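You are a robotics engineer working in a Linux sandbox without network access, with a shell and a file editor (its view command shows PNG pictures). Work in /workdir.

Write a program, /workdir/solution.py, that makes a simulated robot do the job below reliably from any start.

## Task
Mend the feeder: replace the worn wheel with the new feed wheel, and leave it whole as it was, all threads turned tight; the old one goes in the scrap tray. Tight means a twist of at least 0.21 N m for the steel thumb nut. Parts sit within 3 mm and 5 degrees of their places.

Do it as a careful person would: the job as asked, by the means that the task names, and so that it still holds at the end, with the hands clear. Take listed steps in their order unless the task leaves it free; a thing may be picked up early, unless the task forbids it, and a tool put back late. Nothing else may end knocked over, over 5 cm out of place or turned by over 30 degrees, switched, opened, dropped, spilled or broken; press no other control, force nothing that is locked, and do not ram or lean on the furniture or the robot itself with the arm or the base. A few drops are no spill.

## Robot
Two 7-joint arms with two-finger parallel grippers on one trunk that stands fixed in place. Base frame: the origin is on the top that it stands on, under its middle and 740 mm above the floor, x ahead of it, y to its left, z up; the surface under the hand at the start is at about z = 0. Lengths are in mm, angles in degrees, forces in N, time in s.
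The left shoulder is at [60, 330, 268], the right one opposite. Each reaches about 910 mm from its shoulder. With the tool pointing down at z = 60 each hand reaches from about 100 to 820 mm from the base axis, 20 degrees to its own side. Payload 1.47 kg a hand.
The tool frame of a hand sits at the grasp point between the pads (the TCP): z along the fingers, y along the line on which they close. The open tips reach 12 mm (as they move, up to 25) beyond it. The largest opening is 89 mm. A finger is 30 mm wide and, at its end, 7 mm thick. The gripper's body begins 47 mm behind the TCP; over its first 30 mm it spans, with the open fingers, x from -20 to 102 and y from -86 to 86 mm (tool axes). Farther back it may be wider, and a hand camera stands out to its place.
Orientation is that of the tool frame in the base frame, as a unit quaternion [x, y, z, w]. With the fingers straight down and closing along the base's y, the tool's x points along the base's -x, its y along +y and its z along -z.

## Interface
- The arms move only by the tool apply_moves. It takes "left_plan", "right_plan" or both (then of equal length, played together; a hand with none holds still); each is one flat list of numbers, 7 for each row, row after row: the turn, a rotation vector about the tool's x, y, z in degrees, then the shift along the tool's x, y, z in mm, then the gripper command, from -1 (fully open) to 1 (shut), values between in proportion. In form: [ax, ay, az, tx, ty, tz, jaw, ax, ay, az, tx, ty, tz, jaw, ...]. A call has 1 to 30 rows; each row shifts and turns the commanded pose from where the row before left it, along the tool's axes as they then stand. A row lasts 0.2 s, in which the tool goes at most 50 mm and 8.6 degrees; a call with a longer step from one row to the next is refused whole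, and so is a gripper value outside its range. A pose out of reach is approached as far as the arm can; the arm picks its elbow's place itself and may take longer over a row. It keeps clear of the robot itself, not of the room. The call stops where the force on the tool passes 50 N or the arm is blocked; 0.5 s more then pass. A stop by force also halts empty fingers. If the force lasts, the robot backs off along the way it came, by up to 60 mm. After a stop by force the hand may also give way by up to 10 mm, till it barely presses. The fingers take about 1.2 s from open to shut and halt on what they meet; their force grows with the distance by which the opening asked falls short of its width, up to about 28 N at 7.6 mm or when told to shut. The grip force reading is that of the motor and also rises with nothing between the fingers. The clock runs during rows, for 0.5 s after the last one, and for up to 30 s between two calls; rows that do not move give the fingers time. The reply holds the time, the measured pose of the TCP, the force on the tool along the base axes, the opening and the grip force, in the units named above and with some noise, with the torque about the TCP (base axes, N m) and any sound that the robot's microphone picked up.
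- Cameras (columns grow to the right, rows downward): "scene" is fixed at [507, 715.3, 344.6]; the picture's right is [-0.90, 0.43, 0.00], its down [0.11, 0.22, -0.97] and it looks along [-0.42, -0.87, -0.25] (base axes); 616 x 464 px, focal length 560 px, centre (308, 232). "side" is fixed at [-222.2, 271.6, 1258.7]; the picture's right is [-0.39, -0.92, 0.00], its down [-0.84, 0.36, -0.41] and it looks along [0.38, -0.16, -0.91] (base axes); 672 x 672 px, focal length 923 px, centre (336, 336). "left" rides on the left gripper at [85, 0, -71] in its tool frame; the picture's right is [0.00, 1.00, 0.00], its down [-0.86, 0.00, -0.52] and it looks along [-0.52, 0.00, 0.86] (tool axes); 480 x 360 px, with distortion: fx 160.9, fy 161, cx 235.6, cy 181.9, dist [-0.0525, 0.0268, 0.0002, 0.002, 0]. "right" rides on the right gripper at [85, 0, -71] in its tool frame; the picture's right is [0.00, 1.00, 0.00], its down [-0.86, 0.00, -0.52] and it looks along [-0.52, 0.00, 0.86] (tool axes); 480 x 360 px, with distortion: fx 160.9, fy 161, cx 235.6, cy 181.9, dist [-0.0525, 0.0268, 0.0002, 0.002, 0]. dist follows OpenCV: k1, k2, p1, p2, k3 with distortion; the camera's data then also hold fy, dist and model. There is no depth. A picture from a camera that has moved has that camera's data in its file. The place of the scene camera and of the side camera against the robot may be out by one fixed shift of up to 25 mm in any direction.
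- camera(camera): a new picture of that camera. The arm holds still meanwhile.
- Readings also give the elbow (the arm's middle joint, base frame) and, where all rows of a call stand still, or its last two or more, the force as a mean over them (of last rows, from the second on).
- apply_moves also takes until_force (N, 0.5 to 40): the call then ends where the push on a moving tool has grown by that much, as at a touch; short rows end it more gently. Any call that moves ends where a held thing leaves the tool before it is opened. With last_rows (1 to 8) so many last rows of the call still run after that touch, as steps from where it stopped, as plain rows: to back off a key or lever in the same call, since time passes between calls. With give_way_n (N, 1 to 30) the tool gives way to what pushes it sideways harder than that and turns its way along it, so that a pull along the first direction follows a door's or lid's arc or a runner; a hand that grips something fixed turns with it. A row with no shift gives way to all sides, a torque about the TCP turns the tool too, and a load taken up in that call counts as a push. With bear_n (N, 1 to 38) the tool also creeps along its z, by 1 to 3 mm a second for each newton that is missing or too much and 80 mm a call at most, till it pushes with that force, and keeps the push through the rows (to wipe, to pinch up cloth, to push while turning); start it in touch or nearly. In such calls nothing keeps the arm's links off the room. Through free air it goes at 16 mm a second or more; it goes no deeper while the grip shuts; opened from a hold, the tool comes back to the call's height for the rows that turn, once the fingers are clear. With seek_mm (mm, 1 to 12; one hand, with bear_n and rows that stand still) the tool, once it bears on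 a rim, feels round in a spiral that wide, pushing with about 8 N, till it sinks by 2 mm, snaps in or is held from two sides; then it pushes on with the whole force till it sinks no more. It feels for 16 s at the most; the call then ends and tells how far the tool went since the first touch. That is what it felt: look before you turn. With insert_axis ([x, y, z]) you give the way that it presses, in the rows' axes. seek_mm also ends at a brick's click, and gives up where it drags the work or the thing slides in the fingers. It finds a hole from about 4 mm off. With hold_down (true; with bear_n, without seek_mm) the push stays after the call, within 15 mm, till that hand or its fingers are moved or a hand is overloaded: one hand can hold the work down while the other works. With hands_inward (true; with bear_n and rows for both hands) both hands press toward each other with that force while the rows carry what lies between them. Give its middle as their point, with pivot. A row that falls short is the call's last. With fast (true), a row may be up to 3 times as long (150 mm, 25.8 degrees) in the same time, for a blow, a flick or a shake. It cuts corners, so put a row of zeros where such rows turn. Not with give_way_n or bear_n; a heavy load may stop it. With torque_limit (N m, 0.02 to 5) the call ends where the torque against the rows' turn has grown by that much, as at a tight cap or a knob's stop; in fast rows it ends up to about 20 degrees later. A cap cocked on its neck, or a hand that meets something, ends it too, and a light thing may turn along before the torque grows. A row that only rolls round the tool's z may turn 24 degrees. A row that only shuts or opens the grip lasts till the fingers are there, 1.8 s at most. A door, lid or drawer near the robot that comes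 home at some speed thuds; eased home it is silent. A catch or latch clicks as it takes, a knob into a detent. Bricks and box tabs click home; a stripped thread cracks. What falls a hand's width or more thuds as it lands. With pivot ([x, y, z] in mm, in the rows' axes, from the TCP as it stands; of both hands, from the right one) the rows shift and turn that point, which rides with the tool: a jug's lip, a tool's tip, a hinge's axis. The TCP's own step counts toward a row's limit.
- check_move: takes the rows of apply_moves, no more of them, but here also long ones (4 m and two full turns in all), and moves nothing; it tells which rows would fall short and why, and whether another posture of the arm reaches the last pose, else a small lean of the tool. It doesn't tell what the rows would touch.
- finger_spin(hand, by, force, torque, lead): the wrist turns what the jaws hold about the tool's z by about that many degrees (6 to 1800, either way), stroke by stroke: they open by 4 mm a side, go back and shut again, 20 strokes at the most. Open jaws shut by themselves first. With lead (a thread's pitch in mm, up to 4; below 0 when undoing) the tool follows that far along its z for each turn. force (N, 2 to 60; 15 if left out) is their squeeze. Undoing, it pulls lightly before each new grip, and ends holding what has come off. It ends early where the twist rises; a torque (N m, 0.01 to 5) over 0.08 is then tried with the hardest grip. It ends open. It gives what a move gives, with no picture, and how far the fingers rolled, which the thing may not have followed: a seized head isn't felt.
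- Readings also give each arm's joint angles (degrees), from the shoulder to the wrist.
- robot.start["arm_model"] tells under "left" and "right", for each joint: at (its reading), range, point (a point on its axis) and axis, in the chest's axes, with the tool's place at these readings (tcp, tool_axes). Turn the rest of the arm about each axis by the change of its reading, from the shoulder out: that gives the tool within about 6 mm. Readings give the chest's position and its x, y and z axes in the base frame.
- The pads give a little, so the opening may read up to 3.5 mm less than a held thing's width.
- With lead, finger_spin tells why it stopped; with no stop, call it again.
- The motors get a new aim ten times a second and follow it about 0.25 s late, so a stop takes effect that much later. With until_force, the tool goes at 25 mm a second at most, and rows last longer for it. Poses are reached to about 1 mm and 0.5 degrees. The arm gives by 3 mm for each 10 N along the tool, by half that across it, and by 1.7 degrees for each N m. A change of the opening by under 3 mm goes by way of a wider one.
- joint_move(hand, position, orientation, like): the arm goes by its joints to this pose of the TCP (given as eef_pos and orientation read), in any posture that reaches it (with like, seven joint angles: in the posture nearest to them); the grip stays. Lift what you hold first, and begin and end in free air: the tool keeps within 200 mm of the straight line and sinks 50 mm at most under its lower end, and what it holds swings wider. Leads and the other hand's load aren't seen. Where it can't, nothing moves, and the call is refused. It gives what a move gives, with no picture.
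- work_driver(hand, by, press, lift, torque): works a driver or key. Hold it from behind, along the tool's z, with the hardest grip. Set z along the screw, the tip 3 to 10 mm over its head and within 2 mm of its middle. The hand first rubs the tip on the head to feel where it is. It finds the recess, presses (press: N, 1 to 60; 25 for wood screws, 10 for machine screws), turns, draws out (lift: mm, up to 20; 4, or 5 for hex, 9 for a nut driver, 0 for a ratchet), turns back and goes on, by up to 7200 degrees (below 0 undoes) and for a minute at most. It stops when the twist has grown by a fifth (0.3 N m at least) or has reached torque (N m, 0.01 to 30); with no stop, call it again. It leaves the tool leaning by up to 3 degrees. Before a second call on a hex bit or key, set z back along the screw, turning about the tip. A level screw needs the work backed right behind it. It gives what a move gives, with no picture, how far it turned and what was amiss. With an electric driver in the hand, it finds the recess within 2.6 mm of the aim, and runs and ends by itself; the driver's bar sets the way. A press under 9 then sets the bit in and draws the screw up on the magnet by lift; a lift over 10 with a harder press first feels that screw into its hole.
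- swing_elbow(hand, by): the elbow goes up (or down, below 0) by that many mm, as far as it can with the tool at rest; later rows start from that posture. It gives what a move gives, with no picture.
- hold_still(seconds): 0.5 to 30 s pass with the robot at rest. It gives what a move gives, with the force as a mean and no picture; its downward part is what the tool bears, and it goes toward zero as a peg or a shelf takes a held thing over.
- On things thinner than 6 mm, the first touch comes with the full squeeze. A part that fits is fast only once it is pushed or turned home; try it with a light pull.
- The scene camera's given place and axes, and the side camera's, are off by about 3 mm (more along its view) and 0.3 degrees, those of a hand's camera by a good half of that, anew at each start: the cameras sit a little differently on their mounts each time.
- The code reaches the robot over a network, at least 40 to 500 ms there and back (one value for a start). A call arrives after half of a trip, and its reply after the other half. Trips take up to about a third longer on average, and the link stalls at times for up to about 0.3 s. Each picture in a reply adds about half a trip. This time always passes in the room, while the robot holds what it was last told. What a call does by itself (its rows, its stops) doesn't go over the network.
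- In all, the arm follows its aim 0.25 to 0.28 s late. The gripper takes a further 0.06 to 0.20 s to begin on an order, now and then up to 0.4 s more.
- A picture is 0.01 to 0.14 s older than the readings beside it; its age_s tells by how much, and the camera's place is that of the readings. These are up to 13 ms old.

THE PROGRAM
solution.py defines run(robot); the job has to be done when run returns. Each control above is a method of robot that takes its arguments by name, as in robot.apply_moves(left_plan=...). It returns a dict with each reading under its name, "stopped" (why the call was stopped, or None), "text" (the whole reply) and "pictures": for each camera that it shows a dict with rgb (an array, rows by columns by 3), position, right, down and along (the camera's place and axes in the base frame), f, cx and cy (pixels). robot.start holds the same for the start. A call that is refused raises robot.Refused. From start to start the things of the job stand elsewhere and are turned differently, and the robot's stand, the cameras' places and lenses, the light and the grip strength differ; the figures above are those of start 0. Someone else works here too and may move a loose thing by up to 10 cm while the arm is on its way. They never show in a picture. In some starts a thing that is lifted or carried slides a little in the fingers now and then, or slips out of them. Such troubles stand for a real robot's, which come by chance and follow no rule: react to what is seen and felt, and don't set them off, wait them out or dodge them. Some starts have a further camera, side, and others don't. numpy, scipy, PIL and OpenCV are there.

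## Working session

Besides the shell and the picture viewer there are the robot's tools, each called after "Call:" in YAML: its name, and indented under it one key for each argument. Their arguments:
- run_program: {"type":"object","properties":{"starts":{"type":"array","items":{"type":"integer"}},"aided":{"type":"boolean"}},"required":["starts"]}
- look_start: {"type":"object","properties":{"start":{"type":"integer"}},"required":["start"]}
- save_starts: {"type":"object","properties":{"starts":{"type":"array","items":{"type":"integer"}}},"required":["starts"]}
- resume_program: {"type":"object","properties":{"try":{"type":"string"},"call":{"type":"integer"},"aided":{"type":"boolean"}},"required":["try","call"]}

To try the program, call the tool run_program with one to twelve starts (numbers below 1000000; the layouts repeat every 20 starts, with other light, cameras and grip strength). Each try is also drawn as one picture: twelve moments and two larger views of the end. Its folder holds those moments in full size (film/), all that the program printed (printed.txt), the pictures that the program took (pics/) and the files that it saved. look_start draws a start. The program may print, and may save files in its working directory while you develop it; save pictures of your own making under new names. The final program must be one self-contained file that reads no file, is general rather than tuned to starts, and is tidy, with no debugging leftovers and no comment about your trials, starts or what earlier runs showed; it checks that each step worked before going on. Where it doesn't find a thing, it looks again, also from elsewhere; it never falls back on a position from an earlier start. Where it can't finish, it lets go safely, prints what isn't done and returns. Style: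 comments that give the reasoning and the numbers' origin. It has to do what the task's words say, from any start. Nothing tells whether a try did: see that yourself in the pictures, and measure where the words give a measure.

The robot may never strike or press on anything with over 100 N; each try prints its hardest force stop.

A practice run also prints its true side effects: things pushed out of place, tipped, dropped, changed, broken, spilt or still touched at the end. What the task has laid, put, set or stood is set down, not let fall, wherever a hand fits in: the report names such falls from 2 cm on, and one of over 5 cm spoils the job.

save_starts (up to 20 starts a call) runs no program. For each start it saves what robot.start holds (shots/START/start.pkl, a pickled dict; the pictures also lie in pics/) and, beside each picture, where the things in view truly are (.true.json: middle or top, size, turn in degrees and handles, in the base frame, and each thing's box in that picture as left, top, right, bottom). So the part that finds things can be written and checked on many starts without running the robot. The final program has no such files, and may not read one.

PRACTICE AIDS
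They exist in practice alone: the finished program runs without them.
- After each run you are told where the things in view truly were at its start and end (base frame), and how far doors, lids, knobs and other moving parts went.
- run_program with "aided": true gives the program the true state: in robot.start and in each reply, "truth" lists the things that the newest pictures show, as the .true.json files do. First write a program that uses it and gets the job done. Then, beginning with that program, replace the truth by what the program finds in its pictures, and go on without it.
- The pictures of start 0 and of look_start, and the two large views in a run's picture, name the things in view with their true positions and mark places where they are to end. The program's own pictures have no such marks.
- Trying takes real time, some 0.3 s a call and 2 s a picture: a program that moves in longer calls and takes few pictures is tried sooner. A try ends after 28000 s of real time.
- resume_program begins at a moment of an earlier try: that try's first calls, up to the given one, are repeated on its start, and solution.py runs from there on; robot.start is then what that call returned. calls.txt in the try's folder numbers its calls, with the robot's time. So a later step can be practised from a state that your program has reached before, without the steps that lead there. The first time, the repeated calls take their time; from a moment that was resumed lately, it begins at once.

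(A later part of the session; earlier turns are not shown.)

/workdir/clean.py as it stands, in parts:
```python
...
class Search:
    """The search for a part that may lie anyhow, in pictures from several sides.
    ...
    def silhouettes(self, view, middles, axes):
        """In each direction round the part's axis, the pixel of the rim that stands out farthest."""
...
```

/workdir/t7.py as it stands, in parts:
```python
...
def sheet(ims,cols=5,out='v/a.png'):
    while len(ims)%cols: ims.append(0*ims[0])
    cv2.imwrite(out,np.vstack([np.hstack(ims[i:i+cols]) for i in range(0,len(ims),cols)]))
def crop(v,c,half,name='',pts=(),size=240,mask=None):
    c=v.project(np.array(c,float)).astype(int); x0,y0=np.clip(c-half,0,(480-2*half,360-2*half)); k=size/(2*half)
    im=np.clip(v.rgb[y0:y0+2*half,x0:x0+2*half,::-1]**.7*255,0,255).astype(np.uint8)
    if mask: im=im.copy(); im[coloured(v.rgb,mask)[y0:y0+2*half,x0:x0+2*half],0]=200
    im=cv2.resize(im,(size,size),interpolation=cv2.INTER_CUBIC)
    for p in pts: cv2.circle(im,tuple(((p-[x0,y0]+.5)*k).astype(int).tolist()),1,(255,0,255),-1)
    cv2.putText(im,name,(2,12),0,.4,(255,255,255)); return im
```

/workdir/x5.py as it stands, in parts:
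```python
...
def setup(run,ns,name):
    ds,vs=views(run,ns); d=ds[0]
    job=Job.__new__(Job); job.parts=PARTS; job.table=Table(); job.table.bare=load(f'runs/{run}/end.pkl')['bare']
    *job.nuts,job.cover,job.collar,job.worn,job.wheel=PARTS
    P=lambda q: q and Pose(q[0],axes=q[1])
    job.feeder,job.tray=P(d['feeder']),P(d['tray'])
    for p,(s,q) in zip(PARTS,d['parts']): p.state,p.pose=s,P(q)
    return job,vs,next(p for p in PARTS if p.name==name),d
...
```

```bash
cd /workdir && ls runs | grep 025; for s in 73 66 63 77 76 60 71 74; do echo "=== $s"; grep -E "DROP|LOCATE|Trouble|Not done|mended" runs/025_start$s/log.txt | cut -c1-170 | head -40; done
```

```text
025_start60
025_start63
025_start66
025_start71
025_start73
025_start74
025_start76
025_start77
=== 73
## DROP first thumb nut [  -8.07 -116.48  170.2 ]
## Trouble: the part slipped in the fingers.
## LOCATE first thumb nut [132.74 -23.14  11.  ] 0 0 0.72
## DROP second thumb nut [-28.46  47.57 170.  ]
## Trouble: the part slipped in the fingers.
## LOCATE second thumb nut [314.97 146.46  39.94] 61 65 0.34
## LOCATE second thumb nut [319.02 128.95   9.79] 88 -177 0.38
## LOCATE second thumb nut [262.99 177.67  26.59] 101 3 0.42
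## LOCATE second thumb nut [261.35  75.72  20.52] 101 2 0.43
## LOCATE second thumb nut [219.23  29.57  20.8 ] 90 88 0.41
## LOCATE second thumb nut [260.4   59.55  17.02] 105 4 0.44
## Trouble: the fingers have no room at the second thumb nut.
## LOCATE second thumb nut [321.16 118.99  22.4 ] 116 -24 0.3
## LOCATE second thumb nut [320.29 140.73  30.47] 88 -175 0.39
## LOCATE second thumb nut [260.36 198.01  18.64] 97 1 0.42
## LOCATE second thumb nut [265.67 142.46  41.72] 59 -87 0.3
## LOCATE second thumb nut [262.13 197.79  22.08] 102 -2 0.43
## LOCATE second thumb nut [319.4  115.37  30.96] 96 143 0.3
## Trouble: the fingers have no room at the second thumb nut.
## LOCATE second thumb nut [326.26 121.84  41.9 ] 115 165 0.4
## LOCATE second thumb nut [262.65 191.44  25.98] 97 0 0.43
## LOCATE second thumb nut [265.18 151.67  21.02] 50 -105 0.36
## LOCATE second thumb nut [260.11 208.85  20.8 ] 90 -4 0.42
## LOCATE second thumb nut [288.52 152.58  12.8 ] 90 84 0.34
## LOCATE second thumb nut [318.96 142.92  29.56] 104 -53 0.25
## Trouble: the fingers have no room at the second thumb nut.
## LOCATE second thumb nut [324.54 141.15  21.06] 82 -3 0.41
## LOCATE second thumb nut [319.48 120.28  34.06] 88 -174 0.29
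## LOCATE second thumb nut [261.88 180.02  21.94] 100 2 0.42
## LOCATE second thumb nut [259.43  50.71  14.23] 104 4 0.42
## LOCATE second thumb nut [267.68  82.38  43.41] 104 0 0.37
## LOCATE second thumb nut [290.85 147.67  35.98] 64 92 0.35
## Trouble: the fingers have no room at the second thumb nut.
## LOCATE second thumb nut [318.28 115.73  31.86] 96 140 0.32
## LOCATE second thumb nut [325.72 141.42  26.7 ] 87 0 0.43
## LOCATE second thumb nut [257.39 209.91  20.8 ] 90 175 0.43
## LOCATE second thumb nut [317.07 116.78  33.63] 100 111 0.33
## LOCATE second thumb nut [318.8  118.49  29.15] 86 178 0.35
## LOCATE second thumb nut [261.04 196.73  20.41] 97 1 0.44
## Trouble: the fingers have no room at the second thumb nut.
=== 66
## DROP second thumb nut [-30.74  72.36 170.  ]
## Trouble: the part slipped in the fingers.
## LOCATE second thumb nut [ 79.3  219.02  17.33] 154 14 0.33
## LOCATE second thumb nut [ 2.   47.74 12.8 ] 90 88 0.31
## LOCATE second thumb nut [21.88 24.85 49.22] 72 -79 0.35
## LOCATE second thumb nut [305.53 140.76  13.02] 50 -159 0.4
## LOCATE second thumb nut [312.61 213.41  28.93] 95 -176 0.34
## LOCATE second thumb nut [373.67 192.33  27.78] 91 8 0.32
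## Trouble: the fingers have no room at the second thumb nut.
## LOCATE second thumb nut [345.52 163.34  40.27] 65 -91 0.28
## LOCATE second thumb nut [263.45  84.87  20.8 ] 90 -82 0.35
## LOCATE second thumb nut [209.73  79.82  21.02] 50 88 0.37
## LOCATE second thumb nut [173.04  95.96   1.15] 64 18 0.3
## LOCATE second thumb nut [179.77  86.23  20.8 ] 90 90 0.38
## LOCATE second thumb nut [22.92 26.56 51.44] 73 -137 0.31
## Trouble: the fingers did not close on the second thumb nut.
## LOCATE second thumb nut [200.75  80.97  33.42] 83 96 0.34
## LOCATE second thumb nut [258.24  86.53  20.8 ] 90 102 0.36
## LOCATE second thumb nut [317.73 166.76  42.52] 38 85 0.32
## LOCATE second thumb nut [364.79 165.02  39.4 ] 64 -78 0.3
## LOCATE second thumb nut [270.42  82.11  12.8 ] 90 87 0.36
## LOCATE second thumb nut [235.89  83.1   13.02] 50 96 0.34
## Trouble: the fingers did not close on the second thumb nut.
## LOCATE second thumb nut [246.38  79.09  21.02] 50 90 0.39
## LOCATE second thumb nut [175.83  95.91  -1.99] 63 17 0.33
## LOCATE second thumb nut [179.82  86.62  20.8 ] 90 89 0.38
## LOCATE second thumb nut [22.28 27.17 49.41] 77 -89 0.35
## LOCATE second thumb nut [364.58 163.87  37.93] 65 -76 0.34
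## LOCATE second thumb nut [309.32 146.51  20.8 ] 90 -152 0.4
## Trouble: the fingers have no room at the second thumb nut.
## LOCATE second thumb nut [365.69 196.28  36.05] 64 72 0.29
## LOCATE second thumb nut [311.43 208.85  20.8 ] 90 -179 0.37
## LOCATE second thumb nut [173.79  95.21   2.79] 60 20 0.35
## LOCATE second thumb nut [180.07  86.37  20.8 ] 90 90 0.37
## LOCATE second thumb nut [23.14 27.17 50.41] 73 -91 0.34
## LOCATE second thumb nut [366.36 169.26  26.32] 41 -171 0.3
## Trouble: the fingers did not close on the second thumb nut.
## Not done: take off the second thumb nut; take off the cover; take off the collar; scrap the worn wheel; put on the feed wheel; put on the collar; put on the cover; scr
=== 63
## DROP first thumb nut [  43.02 -123.52  170.3 ]
## Trouble: the part slipped in the fingers.
## LOCATE first thumb nut [189.12 -45.52   5.  ] 180 67 0.67
## LOCATE first thumb nut [261.83 260.72  12.8 ] 90 -112 0.58
## LOCATE first thumb nut [227.58 -21.79  10.55] 48 116 0.62
## LOCATE first thumb nut [229.4  -25.86  11.  ] 0 0 0.73
## DROP cover [  4.46   0.02 170.  ]
## Trouble: the part slipped in the fingers.
## LOCATE cover [142.99 130.43  85.  ] 0 0 0.82
## DROP collar [ 97.04 216.63 170.7 ]
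## Trouble: the part slipped in the fingers.
## LOCATE collar [258.07 288.65   9.8 ] 90 -76 0.74
## LOCATE collar [258.27 290.07   9.8 ] 90 101 0.77
## Trouble: the left arm did not get to [174. 499. 170.]: it fell short.
## LOCATE collar [170.25 513.77   9.8 ] 90 -7 0.77
## LOCATE collar [259.73 215.53   9.8 ] 90 -122 0.79
## LOCATE collar [261.78 214.96   9.8 ] 90 -117 0.75
## LOCATE collar [259.27 216.19   9.8 ] 90 57 0.79
## LOCATE collar [260.81 219.55   8.5 ] 0 0 0.75
## Trouble: the left arm did not get to [ 178. -238.  170.]: stopped in row 1 (left hand): the arm was blocked (arm near the robot's body); the commanded pose is now the 
## LOCATE worn wheel [ 177.21 -238.53   13.  ] 0 0 0.6
## LOCATE worn wheel [186.04 503.09   9.  ] 0 0 0.65
## DROP feed wheel [ 11.93 -28.49 172.9 ]
## Trouble: the part slipped in the fingers.
## LOCATE feed wheel [245.68  56.27  16.68] 22 -31 0.7
## LOCATE feed wheel [246.05  56.41   9.  ] 0 0 0.66
## LOCATE feed wheel [216.25 500.35   9.  ] 0 0 0.69
## DROP cover [184.75 309.27 107.2 ]
## Trouble: the part slipped in the fingers.
## LOCATE cover [327.33 442.41   2.  ] 0 0 0.91
## DROP second thumb nut [ 102.8  -214.31  148.6 ]
## Trouble: the part slipped in the fingers.
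## LOCATE second thumb nut [190.5  -94.38  11.  ] 0 0 0.7
## The feeder is mended.
=== 77
## DROP second thumb nut [  7.06 159.13  47.92]
## Trouble: the part slipped in the fingers.
## LOCATE second thumb nut [371.34 256.22  12.8 ] 90 64 0.54
## LOCATE second thumb nut [350.18 291.44  11.  ] 0 0 0.69
## DROP collar [111.51 129.    82.85]
## Trouble: the part slipped in the fingers.
## LOCATE collar [454.64 255.63   8.5 ] 0 0 0.73
## DROP worn wheel [-23.57  -0.85 170.  ]
## Trouble: the part slipped in the fingers.
## LOCATE worn wheel [320.65 130.19  72.  ] 178 -25 0.58
## Trouble: the part slipped in the fingers.
## LOCATE first thumb nut [417.5   97.53  33.59] 115 174 0.39
## LOCATE first thumb nut [485.64 102.17  13.02] 50 -47 0.59
## Trouble: the fingers have no room at the first thumb nut.
## LOCATE first thumb nut [486.05 102.21  13.02] 50 -44 0.6
## Trouble: the fingers did not close on the first thumb nut.
## LOCATE first thumb nut [490.75 106.79  13.02] 50 -35 0.62
## Trouble: the fingers did not close on the first thumb nut.
## LOCATE first thumb nut [495.84 112.05  13.02] 50 -28 0.67
## Trouble: the fingers have no room at the first thumb nut.
## LOCATE first thumb nut [495.79 111.96  13.02] 50 -30 0.67
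## Trouble: the fingers have no room at the first thumb nut.
## Not done: screw on the first thumb nut; screw on the second thumb nut; tighten the first thumb nut; tighten the second thumb nut.
=== 76
## DROP first thumb nut [-44.29 -67.27 170.  ]
## Trouble: the part slipped in the fingers.
## LOCATE first thumb nut [ 98.97 265.24  11.  ] 0 0 0.43
## LOCATE first thumb nut [ 98.76 266.23  11.  ] 0 0 0.65
## DROP second thumb nut [-55.71  53.8  170.4 ]
## Trouble: the part slipped in the fingers.
## LOCATE second thumb nut [264.17 184.6   20.8 ] 90 -178 0.29
## LOCATE second thumb nut [-37.74  64.74   5.  ] 180 29 0.52
## Trouble: the fingers have no room at the second thumb nut.
## LOCATE second thumb nut [-38.41  64.72   5.  ] 180 5 0.52
## Trouble: the fingers have no room at the second thumb nut.
## LOCATE second thumb nut [-38.    64.67   5.  ] 180 14 0.54
## Trouble: the fingers have no room at the second thumb nut.
## LOCATE second thumb nut [-38.56  64.77   5.  ] 180 -54 0.53
## Trouble: the fingers have no room at the second thumb nut.
## LOCATE second thumb nut [-36.76  66.82  11.  ] 0 0 0.5
## DROP collar [-23.54   0.07 121.18]
## Trouble: the part slipped in the fingers.
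## LOCATE collar [319.38 180.84  74.5 ] 0 0 0.74
## Trouble: the part slipped in the fingers.
## LOCATE worn wheel [315.39  12.08   9.  ] 0 0 0.72
## LOCATE worn wheel [315.83  12.11   9.  ] 0 0 0.69
## DROP feed wheel [-152.39 -128.18  148.  ]
## Trouble: the part slipped in the fingers.
## LOCATE feed wheel [211.97  32.52  24.8 ] 90 161 0.76
## LOCATE feed wheel [350.52   3.36   9.  ] 0 0 0.7
## Trouble: the feed wheel has shifted in the fingers.
## LOCATE feed wheel [348.9    7.27   9.  ] 0 0 0.7
## Trouble: the feed wheel has shifted in the fingers.
## LOCATE feed wheel [350.54   5.43   9.  ] 0 0 0.7
## Trouble: the feed wheel has shifted in the fingers.
## LOCATE feed wheel [351.17   3.34   9.  ] 0 0 0.71
## Trouble: the feed wheel has shifted in the fingers.
## LOCATE feed wheel [349.43   5.22  13.  ] 19 -158 0.7
## LOCATE feed wheel [348.57   8.16   9.  ] 0 0 0.71
## DROP cover [  5.51 233.62  65.  ]
## Trouble: the part slipped in the fingers.
## LOCATE cover [349.06 410.8    2.  ] 0 0 0.91
## Trouble: the fingers have no room at the first thumb nut.
## LOCATE first thumb nut [ 98.67 266.34  11.  ] 0 0 0.63
=== 60
## DROP first thumb nut [  -4.73 -137.09  170.  ]
## Trouble: the part slipped in the fingers.
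## LOCATE first thumb nut [189.76  28.36   4.12] 104 92 0.32
## LOCATE first thumb nut [319.22 134.04   9.28] 90 -173 0.42
## LOCATE first thumb nut [253.73 172.66  -2.26] 125 4 0.35
## LOCATE first thumb nut [267.21 153.39  12.8 ] 90 -96 0.43
## LOCATE first thumb nut [258.53  60.24  12.8 ] 90 -4 0.43
## LOCATE first thumb nut [277.76 105.37  -0.43] 81 94 0.33
## Trouble: the fingers have no room at the first thumb nut.
## LOCATE first thumb nut [286.17 146.4   38.16] 68 91 0.33
## LOCATE first thumb nut [261.6   79.52  20.8 ] 90 1 0.43
## LOCATE first thumb nut [315.95 114.63  28.94] 95 107 0.33
## LOCATE first thumb nut [324.49 140.11  29.85] 92 3 0.41
## LOCATE first thumb nut [260.96 189.63  20.8 ] 90 -8 0.47
## LOCATE first thumb nut [292.96 111.03  36.38] 70 -94 0.35
## Trouble: the fingers have no room at the first thumb nut.
## LOCATE first thumb nut [323.73 140.57  29.07] 93 3 0.38
## LOCATE first thumb nut [269.36 175.16  38.73] 97 3 0.39
## LOCATE first thumb nut [263.65 156.41  13.02] 50 -76 0.4
## LOCATE first thumb nut [255.28  66.08  -2.24] 118 -4 0.4
## LOCATE first thumb nut [221.78  24.42  20.8 ] 90 -92 0.42
## LOCATE first thumb nut [258.45  74.68  12.8 ] 90 9 0.43
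## Trouble: the fingers did not close on the first thumb nut.
## LOCATE first thumb nut [157.    28.07  21.02] 50 80 0.37
## LOCATE first thumb nut [323.78 131.39   9.87] 98 -7 0.42
## LOCATE first thumb nut [258.78  70.79  12.8 ] 90 -8 0.41
## LOCATE first thumb nut [209.6   29.43  20.8 ] 90 86 0.41
## LOCATE first thumb nut [256.55  60.05   2.56] 115 2 0.39
## LOCATE first thumb nut [265.25  95.75  32.02] 108 173 0.32
## Trouble: the fingers have no room at the first thumb nut.
## LOCATE first thumb nut [318.66 141.27  29.56] 86 177 0.36
## LOCATE first thumb nut [254.01 212.6   12.8 ] 90 175 0.47
## LOCATE first thumb nut [316.7  112.76  36.52] 75 -66 0.33
## LOCATE first thumb nut [256.04  67.56   3.07] 118 5 0.39
## LOCATE first thumb nut [222.44  24.6   20.8 ] 90 -92 0.4
## LOCATE first thumb nut [258.    74.16  12.8 ] 90 6 0.45
## Trouble: the fingers did not close on the first thumb nut.
## Not done: take off the first thumb nut; take off the second thumb nut; take off the cover; take off the collar; scrap the worn wheel; put on the feed wheel; put on the
=== 71
## DROP first thumb nut [-49.26 -59.67 170.  ]
## Trouble: the part slipped in the fingers.
## LOCATE first thumb nut [ 54.92 101.14   5.  ] 180 -83 0.53
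## LOCATE first thumb nut [ 54.47 101.44   5.  ] 180 56 0.69
## Trouble: the left arm did not get to [ 55. 102.  32.]: it fell short.
## Trouble: the part slipped in the fingers.
## LOCATE first thumb nut [185.69 179.58  11.  ] 0 0 0.66
## LOCATE first thumb nut [185.51 179.75  11.  ] 0 0 0.71
## DROP second thumb nut [-43.12  61.79 170.1 ]
## Trouble: the part slipped in the fingers.
## LOCATE second thumb nut [226.24 -28.9   11.  ] 0 0 0.63
## LOCATE second thumb nut [226.31 -29.24  11.  ] 0 0 0.71
## Trouble: the part slipped in the fingers.
## LOCATE cover [343.63  79.47  85.  ] 0 0 0.83
## DROP feed wheel [-142.64 -206.47  170.3 ]
## Trouble: the part slipped in the fingers.
## LOCATE feed wheel [ 220.29 -113.71   24.8 ] 90 -144 0.59
## LOCATE feed wheel [ 220.48 -113.73   24.8 ] 90 -145 0.64
## LOCATE feed wheel [469.86 198.83  15.36] 18 77 0.74
## Trouble: the part slipped in the fingers.
## LOCATE feed wheel [465.27 225.3   15.  ] 19 77 0.75
## LOCATE feed wheel [471.01 199.36  14.75] 18 67 0.75
## LOCATE feed wheel [470.59 199.77  15.7 ] 20 70 0.75
## Trouble: the part slipped in the fingers.
## LOCATE feed wheel [489.65 257.72  15.09] 19 76 0.75
## Trouble: the part slipped in the fingers.
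## LOCATE feed wheel [491.77 264.99   9.  ] 0 0 0.76
## Trouble: the fingers met something beside the feed wheel.
## LOCATE feed wheel [503.94 210.39  15.64] 18 -78 0.75
## LOCATE feed wheel [467.87 200.49  15.18] 19 70 0.75
## LOCATE feed wheel [475.1  197.55  15.43] 161 -113 0.75
## LOCATE feed wheel [471.63 199.08  14.95] 18 72 0.75
## LOCATE feed wheel [476.22 197.27  15.23] 161 -102 0.75
## LOCATE feed wheel [465.34 200.71  15.27] 161 -108 0.74
## LOCATE feed wheel [474.44 198.27  14.95] 18 74 0.75
## Trouble: the feed wheel cannot be got to lie as it has to.
## Not done: put on the feed wheel; put on the collar; put on the cover; screw on the first thumb nut; screw on the second thumb nut; tighten the first thumb nut; tighten
=== 74
## DROP second thumb nut [ 26.47 192.55  57.5 ]
## Trouble: the part slipped in the fingers.
## LOCATE second thumb nut [306.81 416.66  11.  ] 0 0 0.76
## DROP collar [-52.12 -51.31 170.5 ]
## Trouble: the part slipped in the fingers.
## LOCATE collar [242.49 182.79  51.5 ] 0 0 0.77
## Trouble: the fingers did not close on the collar.
## LOCATE collar [249.39 183.81  52.8 ] 90 11 0.76
## Trouble: the fingers did not close on the collar.
## LOCATE collar [252.56 185.11  52.8 ] 90 -172 0.76
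## Trouble: the fingers met something beside the collar.
## LOCATE collar [252.3  185.59  51.5 ] 0 0 0.75
## LOCATE collar [184.93  79.72   8.5 ] 0 0 0.79
## DROP feed wheel [  69.38 -165.39  170.  ]
## Trouble: the part slipped in the fingers.
## LOCATE feed wheel [359.3  56.2   9. ] 0 0 0.74
## LOCATE feed wheel [359.27  56.72  14.4 ] 161 -23 0.68
## LOCATE feed wheel [377.83  52.27  13.58] 161 41 0.68
## LOCATE feed wheel [379.7   51.11  13.28] 17 -145 0.69
## LOCATE feed wheel [379.09  47.54  13.53] 161 32 0.69
## LOCATE feed wheel [376.08  52.21  13.75] 18 -144 0.69
## LOCATE feed wheel [378.15  50.97  13.75] 161 28 0.69
## LOCATE feed wheel [377.13  51.41  14.65] 161 -15 0.68
## Trouble: the feed wheel cannot be got to lie as it has to.
## Trouble: it found no way there; nothing moved.
## Trouble: it found no way there; nothing moved.
## Trouble: it found no way there; nothing moved.
## Trouble: it found no way there; nothing moved.
## Trouble: it found no way there; nothing moved.
## Not done: put on the feed wheel; put on the collar; put on the cover; screw on the first thumb nut; screw on the second thumb nut; tighten the first thumb nut; tighten
```

```bash
cd /workdir && cat x5.py x1.py t7.py x4.py
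```

```text
from x1 import *
import x1,builtins
C=load('v/cases.pkl'); sel=sys.argv[1] if len(sys.argv)>1 else ''
def setup(run,ns,name):
    ds,vs=views(run,ns); d=ds[0]
    job=Job.__new__(Job); job.parts=PARTS; job.table=Table(); job.table.bare=load(f'runs/{run}/end.pkl')['bare']
    *job.nuts,job.cover,job.collar,job.worn,job.wheel=PARTS
    P=lambda q: q and Pose(q[0],axes=q[1])
    job.feeder,job.tray=P(d['feeder']),P(d['tray'])
    for p,(s,q) in zip(PARTS,d['parts']): p.state,p.pose=s,P(q)
    return job,vs,next(p for p in PARTS if p.name==name),d
import t7
LOG=[]
t7.print=lambda *a: LOG.append(' '.join(map(str,a[1:])).replace('np.float32','').replace('np.float64',''))
if __name__=='__main__':
  for run,name,ns,t,key in C:
    if sel not in name: continue
    job,vs,part,d=setup(run,ns,name); t0=time.time()
    s,pose=job.likeliest_pose(part,vs,[])
    c=pose((0,0,part.points[:,2].max()/2))
    print(run[2:3],run[-2:],name[-6:],ns[0],'' if key[3] else 'far',t and np.array(t['centre']).astype(int),t and t['tilt'],'|','%.2f'%s,'t%.0f'%pose.tilt,t and (c-t['centre']).round(1) if t else c.round(),'%.0fs'%(time.time()-t0),LOG[-1],flush=True)
from t7 import *
import re
def triples(run):
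    """(picture numbers, part name) for each LOCATE in a log"""
    pics=[];out=[]
    for l in open(f'runs/{run}/log.txt'):
        m=re.search(r'(\S+) PIC (\d+)',l)
        if m: pics.append((m.group(1),int(m.group(2))))
        m=re.match(r'## LOCATE (.*?) \[',l)
        if m: out.append((m.group(1),[n for w,n in pics[-3:]]))
    return out
def views(run,ns):
    ds=[load(f'runs/{run}/p{n:03d}.pkl') for n in ns]
    return ds,[View(d['pictures']['left'],d['mount']) for d in ds]
if __name__=='__main__':
    ims=[]
    for name,ns in triples('023_start57')[:6]:
        ds,vs=views('023_start57',ns)
        t=[t for t in ds[0]['truth'] if 'nut' in t['name'] and t['centre'][2]<50][0]
        print(t)
        for v in vs: ims.append(crop(v,t['centre'],24,f"tilt {t['tilt']}"))
        for v in vs: ims.append(crop(v,t['centre'],24,'',mask='black'))
    sheet(ims,6)
import pickle,glob,json,time,sys
exec(open('dev.py').read())
np.set_printoptions(precision=2,suppress=True,linewidth=200)
PARTS=feeder_parts(); nut,_,cover,collar,worn,wheel=PARTS
BY={'steel thumb nut':nut,'feeder cover':cover,'brass collar':collar,'worn wheel':worn,'feed wheel':wheel}
def load(f): return pickle.load(open(f,'rb'))
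def sheet(ims,cols=5,out='v/a.png'):
    while len(ims)%cols: ims.append(0*ims[0])
    cv2.imwrite(out,np.vstack([np.hstack(ims[i:i+cols]) for i in range(0,len(ims),cols)]))
def crop(v,c,half,name='',pts=(),size=240,mask=None):
    c=v.project(np.array(c,float)).astype(int); x0,y0=np.clip(c-half,0,(480-2*half,360-2*half)); k=size/(2*half)
    im=np.clip(v.rgb[y0:y0+2*half,x0:x0+2*half,::-1]**.7*255,0,255).astype(np.uint8)
    if mask: im=im.copy(); im[coloured(v.rgb,mask)[y0:y0+2*half,x0:x0+2*half],0]=200
    im=cv2.resize(im,(size,size),interpolation=cv2.INTER_CUBIC)
    for p in pts: cv2.circle(im,tuple(((p-[x0,y0]+.5)*k).astype(int).tolist()),1,(255,0,255),-1)
    cv2.putText(im,name,(2,12),0,.4,(255,255,255)); return im
from x1 import *
def rims_of(part):
    if part.is_cover:
        a,b=np.array(COVER_SIZE)/2
        corners=np.array([(a,-b),(a,b),(-a,b),(-a,-b)])
        xy=np.vstack([np.linspace(p,q,9) for p,q in zip(corners,np.roll(corners,-1,0))])
        return np.array([at_height(xy,z) for z in (0,4)]),at_height(np.repeat(ring(1,4),9,0),0)
    return part.points.reshape(-1,24,3),at_height(ring(1,24),0)
def silhouettes(view,part,middles,axes):
    rims,normals=part.rims
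    rims=rims-part.middle
    to_eye=((view.place-middles)[:,None]@axes)-rims[0]
    outward=normals*np.abs(to_eye[...,2:])
    outward[...,2]=-np.sign(to_eye[...,2])*np.sum(to_eye*normals,-1)
    points=rims[np.einsum('mnk,rnk->mnr',outward,rims).argmax(-1),np.arange(len(normals))]
    return view.project(middles[:,None]+points@axes.transpose(0,2,1))
def sample(im,px):
    px=px.astype(np.float32); return cv2.remap(im,px[...,0],px[...,1],cv2.INTER_LINEAR)
def field(view,part,blur):
    c=cv2.GaussianBlur(np.float32(view.contrast(part.colour)),(0,0),blur)
    g=-np.stack(np.gradient(c)[::-1],-1)
    k=2*int(2*blur+1)+1
    return g/(cv2.dilate(np.linalg.norm(g,axis=-1),np.ones((k,k)))+EPS/blur)[...,None]
EPS=.004
def scores(views,fields,masks,part,middles,axes):
    total=0;seen=0
    for view,f,mask in zip(views,fields,masks):
        a=silhouettes(view,part,middles,axes); b=np.roll(a,1,1)
        mid=(a+b)/2; centre=mid.mean(1,keepdims=True)
        n=(a-b)[...,::-1]*(1,-1); n*=np.sign(np.sum(n*(mid-centre),(1,2),keepdims=True))
        s=np.maximum(np.sum(sample(f,mid)*n,-1),0)*sample(mask,.72*mid+.28*centre)
        total=total+s.sum(1)/(np.linalg.norm(n,axis=-1).sum(1)+1e-6)
    return total/len(views)
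def search(views,masks,part,seeds,rng):
    masks=[cv2.GaussianBlur(np.float32(m),(0,0),.7) for m in masks]
    votes=np.mean([sample(cv2.GaussianBlur(m,(0,0),.3*part.radius),v.project(seeds)) for v,m in zip(views,masks)],0).ravel()
    w=votes.astype(float)**4+1e-12
    middles=seeds.reshape(-1,3)[rng.choice(len(w),4000,p=w/w.sum())]
    turns=Rotation.random(len(middles),rng)
    if part.is_cover: turns=Rotation.from_rotvec(rng.normal(0,(.3,.3,0),(4000,3)))*Rotation.from_rotvec(rng.uniform(0,(0,0,6.3),(4000,3)))
    big=max(1,part.radius/26)
    for keep,blur,step,gens in ((200,2.5*big,4*big,5),(50,1.5*big**.5,2*big**.5,6),(12,.8,1,8),(4,.8,.4,6)):
        fields=[field(v,part,blur) for v in views]
        s=scores(views,fields,masks,part,middles,turns.as_matrix())
        best=np.argsort(-s)[:keep]; middles,turns,s=middles[best],turns[best],s[best]
        kids=1000//keep if keep>20 else 40
        for _ in range(gens):
            parent=np.repeat(np.arange(keep),kids)
            d=rng.normal(0,step,(len(parent),6))*rng.uniform(0,1,(len(parent),1)); d[::kids]=0
            m=middles[parent]+d[:,:3]; t=Rotation.from_rotvec(d[:,3:]*2/part.radius)*turns[parent]
            s=scores(views,fields,masks,part,m,t.as_matrix())
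            best=np.arange(keep)*kids+s.reshape(keep,kids).argmax(1)
            middles,turns,s=m[best],t[best],s[best]
    i=s.argmax()
    return Pose((0,0,0),axes=turns[i].as_matrix()).putting(part.middle,middles[i]),s[i]
for p in PARTS: p.rims=rims_of(p)
NAME={'first thumb nut':'steel thumb nut','second thumb nut':'steel thumb nut','cover':'feeder cover','collar':'brass collar','worn wheel':'worn wheel','feed wheel':'feed wheel'}
def true_pose(t,part):
    return np.array(t['centre']),t['tilt']
def cases():
    out=[]
    for run in sorted(glob.glob('runs/02[1-9]_*')):
        run=run[5:]; last=None
        try: T=triples(run)
        except FileNotFoundError: continue
        for name,ns in T:
            d=load(f'runs/{run}/p{ns[0]:03d}.pkl'); 
            if 'truth' not in d: continue
            ds=[load(f'runs/{run}/p{n:03d}.pkl') for n in ns]
            F=Pose(d['feeder'][0],axes=d['feeder'][1])
            idx=[p.name for p in PARTS].index(name)
            others=[np.array(q[1][0]) for i,q in enumerate(d['parts']) if i!=idx and q[1] and q[0]!='lost' and PARTS[i].colour==PARTS[idx].colour]+[F((30,0,0))]*(name=='collar')
            ts=[t for e in ds for t in e['truth'] if t['name']==NAME[name] and all(apart(t['centre'],o)>4 for o in others)]
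            ts.sort(key=lambda t:apart(t['centre'],d['pose'][0]))
            t=ts[0] if ts else None
            near=t is not None and apart(t['centre'],d['pose'][0])<150
            key=(name,tuple(np.round(np.array(t['centre'])/3)) if t else None,t and t['tilt'],near)
            if key in [o[4] for o in out if o[0]==run]: continue
            out.append((run,name,ns,t,key))
    return out
if __name__=='__main__':
    C=cases(); pickle.dump(C,open('v/cases.pkl','wb')); print(len(C))
    import collections; print(collections.Counter((c[1],c[4][3]) for c in C))
```

```bash
cd /workdir && for s in 71 74 76; do echo "=== $s"; grep -nE "SEARCH|LOCATE|PIC" runs/025_start$s/log.txt | grep -B2 "LOCATE feed wheel" | cut -c1-260 | head -48; done
```

```text
=== 71
349:368 put_on>fetch>locate>views_round>look PIC 43 [(' cover', 351, 305, 14, -5, 0), (' wheel', 221, -113, 26, -55, 90), ('collar', 199, 80, 9, -145, 0), ('mb nut', 226, -28, 8, -51, 0), ('mb nut', 186, 181, 8, 36, 0), (' wheel', 326, -139, 13, 166, 0), ('p t
350:## SEARCH 0.6 92 [(np.float64(0.27), 0, 0), (np.float64(0.59), 90, -1)]
351:## LOCATE feed wheel [ 220.29 -113.71   24.8 ] 90 -144 0.59
--
359:380 put_on>fetch>locate>views_round>look PIC 47 [(' cover', 351, 305, 14, -5, 0), (' wheel', 221, -113, 26, -55, 90), ('collar', 199, 80, 9, -145, 0), ('mb nut', 226, -28, 8, -51, 0), ('mb nut', 186, 181, 8, 36, 0), (' wheel', 326, -139, 13, 166, 0), ('p t
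360:## SEARCH 0.7 98 [(np.float64(0.29), 0, 0), (np.float64(0.64), 90, -1)]
361:## LOCATE feed wheel [ 220.48 -113.73   24.8 ] 90 -145 0.64
--
386:411 put_on>fetch>locate>views_round>look PIC 51 [(' cover', 351, 305, 14, -5, 0), (' wheel', 469, 199, 9, -170, 0), ('collar', 199, 80, 9, -145, 0), ('collar', 373, 80, 75, -90, 0), ('mb nut', 226, -28, 8, -51, 0), ('mb nut', 186, 181, 8, 36, 0), (' wheel'
387:## SEARCH 0.82 18 [(np.float64(0.7), 0, 0), (np.float64(0.4), 90, -1)]
388:## LOCATE feed wheel [469.86 198.83  15.36] 18 77 0.74
--
411:438 put_on>fetch>locate>views_round>look PIC 55 [(' cover', 351, 305, 14, -5, 0), (' wheel', 465, 226, 9, -174, 0), ('collar', 199, 80, 9, -145, 0), ('collar', 373, 80, 75, -90, 0), ('mb nut', 226, -28, 8, -51, 0), ('mb nut', 186, 181, 8, 36, 0), (' wheel'
412:## SEARCH 0.83 19 [(np.float64(0.71), 0, 0), (np.float64(0.39), 90, -1)]
413:## LOCATE feed wheel [465.27 225.3   15.  ] 19 77 0.75
--
437:468 put_on>fetch>locate>views_round>look PIC 59 [(' cover', 351, 305, 14, -5, 0), (' wheel', 470, 200, 9, 88, 0), ('collar', 199, 80, 9, -145, 0), ('collar', 373, 80, 75, -90, 0), ('mb nut', 226, -28, 8, -51, 0), ('mb nut', 186, 181, 8, 36, 0), (' wheel', 
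438:## SEARCH 0.83 18 [(np.float64(0.71), 0, 0), (np.float64(0.4), 90, -1)]
439:## LOCATE feed wheel [471.01 199.36  14.75] 18 67 0.75
--
463:498 put_on>fetch>locate>views_round>look PIC 63 [(' cover', 351, 305, 14, -5, 0), (' wheel', 470, 200, 9, 1, 0), ('collar', 199, 80, 9, -145, 0), ('collar', 373, 80, 75, -90, 0), ('mb nut', 226, -28, 8, -51, 0), ('mb nut', 186, 181, 8, 36, 0), (' wheel', 3
464:## SEARCH 0.83 20 [(np.float64(0.69), 0, 0), (np.float64(0.4), 90, -1)]
465:## LOCATE feed wheel [470.59 199.77  15.7 ] 20 70 0.75
--
488:525 put_on>fetch>locate>views_round>look PIC 67 [(' cover', 351, 305, 14, -5, 0), (' wheel', 490, 258, 9, -9, 0), ('collar', 199, 80, 9, -145, 0), ('collar', 373, 80, 75, -90, 0), ('mb nut', 226, -28, 8, -51, 0), ('mb nut', 186, 181, 8, 36, 0), (' wheel', 
489:## SEARCH 0.83 19 [(np.float64(0.75), 0, 0), (np.float64(0.42), 90, -1)]
490:## LOCATE feed wheel [489.65 257.72  15.09] 19 76 0.75
--
512:551 put_on>fetch>locate>views_round>look PIC 71 [(' cover', 351, 305, 14, -5, 0), (' wheel', 492, 266, 9, -6, 0), ('collar', 199, 80, 9, -145, 0), ('collar', 373, 80, 75, -90, 0), ('mb nut', 226, -28, 8, -51, 0), ('mb nut', 186, 181, 8, 36, 0), (' wheel', 
513:## SEARCH 0.83 162 [(np.float64(0.76), 0, 0), (np.float64(0.41), 90, -1)]
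514:## LOCATE feed wheel [491.77 264.99   9.  ] 0 0 0.76
--
537:578 put_on>fetch>locate>views_round>look PIC 77 [(' cover', 351, 305, 14, -5, 0), (' wheel', 505, 212, 9, -8, 0), ('collar', 199, 80, 9, -145, 0), ('collar', 373, 80, 75, -90, 0), ('mb nut', 226, -28, 8, -51, 0), ('mb nut', 186, 181, 8, 36, 0), (' wheel', 
538:## SEARCH 0.83 18 [(np.float64(0.74), 0, 0), (np.float64(0.46), 90, -1)]
539:## LOCATE feed wheel [503.94 210.39  15.64] 18 -78 0.75
--
562:607 put_on>fetch>locate>views_round>look PIC 81 [(' cover', 351, 305, 14, -5, 0), (' wheel', 467, 201, 9, -126, 0), ('collar', 199, 80, 9, -145, 0), ('collar', 373, 80, 75, -90, 0), ('mb nut', 226, -28, 8, -51, 0), ('mb nut', 186, 181, 8, 36, 0), (' wheel'
563:## SEARCH 0.83 19 [(np.float64(0.7), 0, 0), (np.float64(0.4), 90, -1)]
564:## LOCATE feed wheel [467.87 200.49  15.18] 19 70 0.75
--
585:634 put_on>fetch>locate>views_round>look PIC 85 [(' cover', 351, 305, 14, -5, 0), (' wheel', 475, 198, 9, 148, 0), ('collar', 199, 80, 9, -145, 0), ('collar', 373, 80, 75, -90, 0), ('mb nut', 226, -28, 8, -51, 0), ('mb nut', 186, 181, 8, 36, 0), (' wheel',
586:## SEARCH 0.83 161 [(np.float64(0.7), 0, 0), (np.float64(0.39), 90, -1)]
587:## LOCATE feed wheel [475.1  197.55  15.43] 161 -113 0.75
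--
613:666 put_on>fetch>locate>views_round>look PIC 89 [(' cover', 351, 305, 14, -5, 0), (' wheel', 471, 200, 9, 58, 0), ('collar', 199, 80, 9, -145, 0), ('collar', 373, 80, 75, -90, 0), ('mb nut', 226, -28, 8, -51, 0), ('mb nut', 186, 181, 8, 36, 0), (' wheel', 
614:## SEARCH 0.83 18 [(np.float64(0.7), 0, 0), (np.float64(0.4), 90, -1)]
615:## LOCATE feed wheel [471.63 199.08  14.95] 18 72 0.75
--
=== 74
336:354 put_on>fetch>locate>views_round>look PIC 39 [(' cover', 199, 500, 14, 51, 0), (' wheel', 360, 55, 9, -23, 180), ('collar', 186, 79, 9, -151, 0), ('collar', 323, 230, 75, -90, 0), ('mb nut', 307, 416, 8, -43, 0), ('mb nut', 305, 65, 8, -101, 0), (' whee
337:## SEARCH 0.82 162 [(np.float64(0.74), 0, 0), (np.float64(0.45), 90, -1)]
338:## LOCATE feed wheel [359.3  56.2   9. ] 0 0 0.74
--
347:367 put_on>fetch>locate>views_round>look PIC 43 [(' cover', 199, 500, 14, 51, 0), (' wheel', 360, 55, 9, -23, 180), ('collar', 186, 79, 9, -151, 0), ('collar', 323, 230, 75, -90, 0), ('mb nut', 307, 416, 8, -43, 0), ('mb nut', 305, 65, 8, -101, 0), (' whee
348:## SEARCH 0.76 161 [(np.float64(0.66), 0, 0), (np.float64(0.32), 90, -1)]
349:## LOCATE feed wheel [359.27  56.72  14.4 ] 161 -23 0.68
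--
373:397 put_on>fetch>locate>views_round>look PIC 47 []
374:## SEARCH 0.76 161 [(np.float64(0.67), 0, 0), (np.float64(0.33), 90, -1)]
375:## LOCATE feed wheel [377.83  52.27  13.58] 161 41 0.68
--
401:429 put_on>fetch>locate>views_round>look PIC 51 [(' cover', 199, 500, 14, 51, 0), (' wheel', 381, 51, 9, -122, 180), ('collar', 186, 79, 9, -151, 0), ('collar', 323, 230, 75, -90, 0), ('mb nut', 307, 416, 8, -43, 0), ('mb nut', 305, 65, 8, -101, 0), (' whe
402:## SEARCH 0.77 17 [(np.float64(0.67), 0, 0), (np.float64(0.32), 90, -1)]
403:## LOCATE feed wheel [379.7   51.11  13.28] 17 -145 0.69
--
428:460 put_on>fetch>locate>views_round>look PIC 55 []
429:## SEARCH 0.77 161 [(np.float64(0.68), 0, 0), (np.float64(0.33), 90, -1)]
430:## LOCATE feed wheel [379.09  47.54  13.53] 161 32 0.69
--
454:490 put_on>fetch>locate>views_round>look PIC 59 [(' cover', 199, 500, 14, 51, 0), (' wheel', 377, 52, 9, -91, 180), ('collar', 186, 79, 9, -151, 0), ('collar', 323, 230, 75, -90, 0), ('mb nut', 307, 416, 8, -43, 0), ('mb nut', 305, 65, 8, -101, 0), (' whee
455:## SEARCH 0.77 18 [(np.float64(0.67), 0, 0), (np.float64(0.34), 90, -1)]
456:## LOCATE feed wheel [376.08  52.21  13.75] 18 -144 0.69
--
480:520 put_on>fetch>locate>views_round>look PIC 63 [(' cover', 199, 500, 14, 51, 0), (' wheel', 380, 51, 9, -169, 180), ('collar', 186, 79, 9, -151, 0), ('collar', 323, 230, 75, -90, 0), ('mb nut', 307, 416, 8, -43, 0), ('mb nut', 305, 65, 8, -101, 0), (' whe
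481:## SEARCH 0.77 161 [(np.float64(0.67), 0, 0), (np.float64(0.36), 90, -1)]
482:## LOCATE feed wheel [378.15  50.97  13.75] 161 28 0.69
--
508:552 put_on>fetch>locate>views_round>look PIC 67 [(' cover', 199, 500, 14, 51, 0), (' wheel', 378, 50, 9, 123, 180), ('collar', 186, 79, 9, -151, 0), ('collar', 323, 230, 75, -90, 0), ('mb nut', 307, 416, 8, -43, 0), ('mb nut', 305, 65, 8, -101, 0), (' whee
509:## SEARCH 0.76 161 [(np.float64(0.66), 0, 0), (np.float64(0.33), 90, -1)]
510:## LOCATE feed wheel [377.13  51.41  14.65] 161 -15 0.68
=== 76
427:447 put_on>fetch>locate>views_round>look PIC 67 [(' cover', 350, 410, 14, 16, 0), (' wheel', 212, 32, 26, 70, 90), ('collar', 199, 155, 9, -142, 0), ('mb nut', -36, 66, 8, -153, 0), ('mb nut', 99, 266, 8, -152, 0), (' wheel', 300, -130, 13, -64, 0), ('p tr
428:## SEARCH 0.77 90 [(np.float64(0.23), 0, 0), (np.float64(0.76), 90, -1)]
429:## LOCATE feed wheel [211.97  32.52  24.8 ] 90 161 0.76
--
452:476 put_on>fetch>locate>views_round>look PIC 71 [(' cover', 350, 410, 14, 16, 0), (' wheel', 351, 3, 9, -2, 180), ('collar', 199, 155, 9, -142, 0), ('collar', 373, 180, 75, -90, 0), ('mb nut', -36, 66, 8, -153, 0), ('mb nut', 99, 266, 8, -152, 0), (' wheel
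453:## SEARCH 0.78 159 [(np.float64(0.7), 0, 0), (np.float64(0.32), 90, -1)]
454:## LOCATE feed wheel [350.52   3.36   9.  ] 0 0 0.7
--
487:514 put_on>fetch>locate>views_round>look PIC 78 []
488:## SEARCH 0.77 161 [(np.float64(0.7), 0, 0), (np.float64(0.33), 90, -1)]
489:## LOCATE feed wheel [348.9    7.27   9.  ] 0 0 0.7
--
523:553 put_on>fetch>locate>views_round>look PIC 85 []
524:## SEARCH 0.78 19 [(np.float64(0.7), 0, 0), (np.float64(0.35), 90, -1)]
525:## LOCATE feed wheel [350.54   5.43   9.  ] 0 0 0.7
--
557:590 put_on>fetch>locate>views_round>look PIC 92 [(' cover', 350, 410, 14, 16, 0), (' wheel', 352, 3, 9, -25, 180), ('collar', 199, 155, 9, -142, 0), ('collar', 373, 180, 75, -90, 0), ('mb nut', -36, 66, 8, -153, 0), ('mb nut', 99, 266, 8, -152, 0), (' whee
558:## SEARCH 0.78 160 [(np.float64(0.71), 0, 0), (np.float64(0.32), 90, -1)]
559:## LOCATE feed wheel [351.17   3.34   9.  ] 0 0 0.71
--
593:629 put_on>fetch>locate>views_round>look PIC 99 [(' cover', 350, 410, 14, 16, 0), (' wheel', 351, 5, 9, -25, 180), ('collar', 199, 155, 9, -142, 0), ('collar', 373, 180, 75, -90, 0), ('mb nut', -36, 66, 8, -153, 0), ('mb nut', 99, 266, 8, -152, 0), (' whee
594:## SEARCH 0.78 19 [(np.float64(0.7), 0, 0), (np.float64(0.33), 90, -1)]
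595:## LOCATE feed wheel [349.43   5.22  13.  ] 19 -158 0.7
--
621:661 put_on>fetch>locate>views_round>look PIC 103 [(' cover', 350, 410, 14, 16, 0), (' wheel', 349, 8, 9, -94, 180), ('collar', 199, 155, 9, -142, 0), ('collar', 373, 180, 75, -90, 0), ('mb nut', -36, 66, 8, -153, 0), ('mb nut', 99, 266, 8, -152, 0), (' whe
622:## SEARCH 0.78 19 [(np.float64(0.71), 0, 0), (np.float64(0.32), 90, -1)]
623:## LOCATE feed wheel [348.57   8.16   9.  ] 0 0 0.71
```

```bash
cd /workdir && cat > y1.py <<'E'
from x5 import *
ims=[]
for run,ns,c in (('025_start71',[48,49,50,51],(469.5,199,9)),('025_start74',[40,41,42,43],(360,55.5,9))):
    job,vs,part,d=setup(run,ns,'feed wheel')
    S=Search(part,vs,[])
    for v in vs:
        pts=S.silhouettes(v,np.array([c],float),np.eye(3)[None])[0]
        ims.append(crop(v,c,30,'',pts,300))
sheet(ims,4)
E
python3 y1.py
```

```text
(no output)
```

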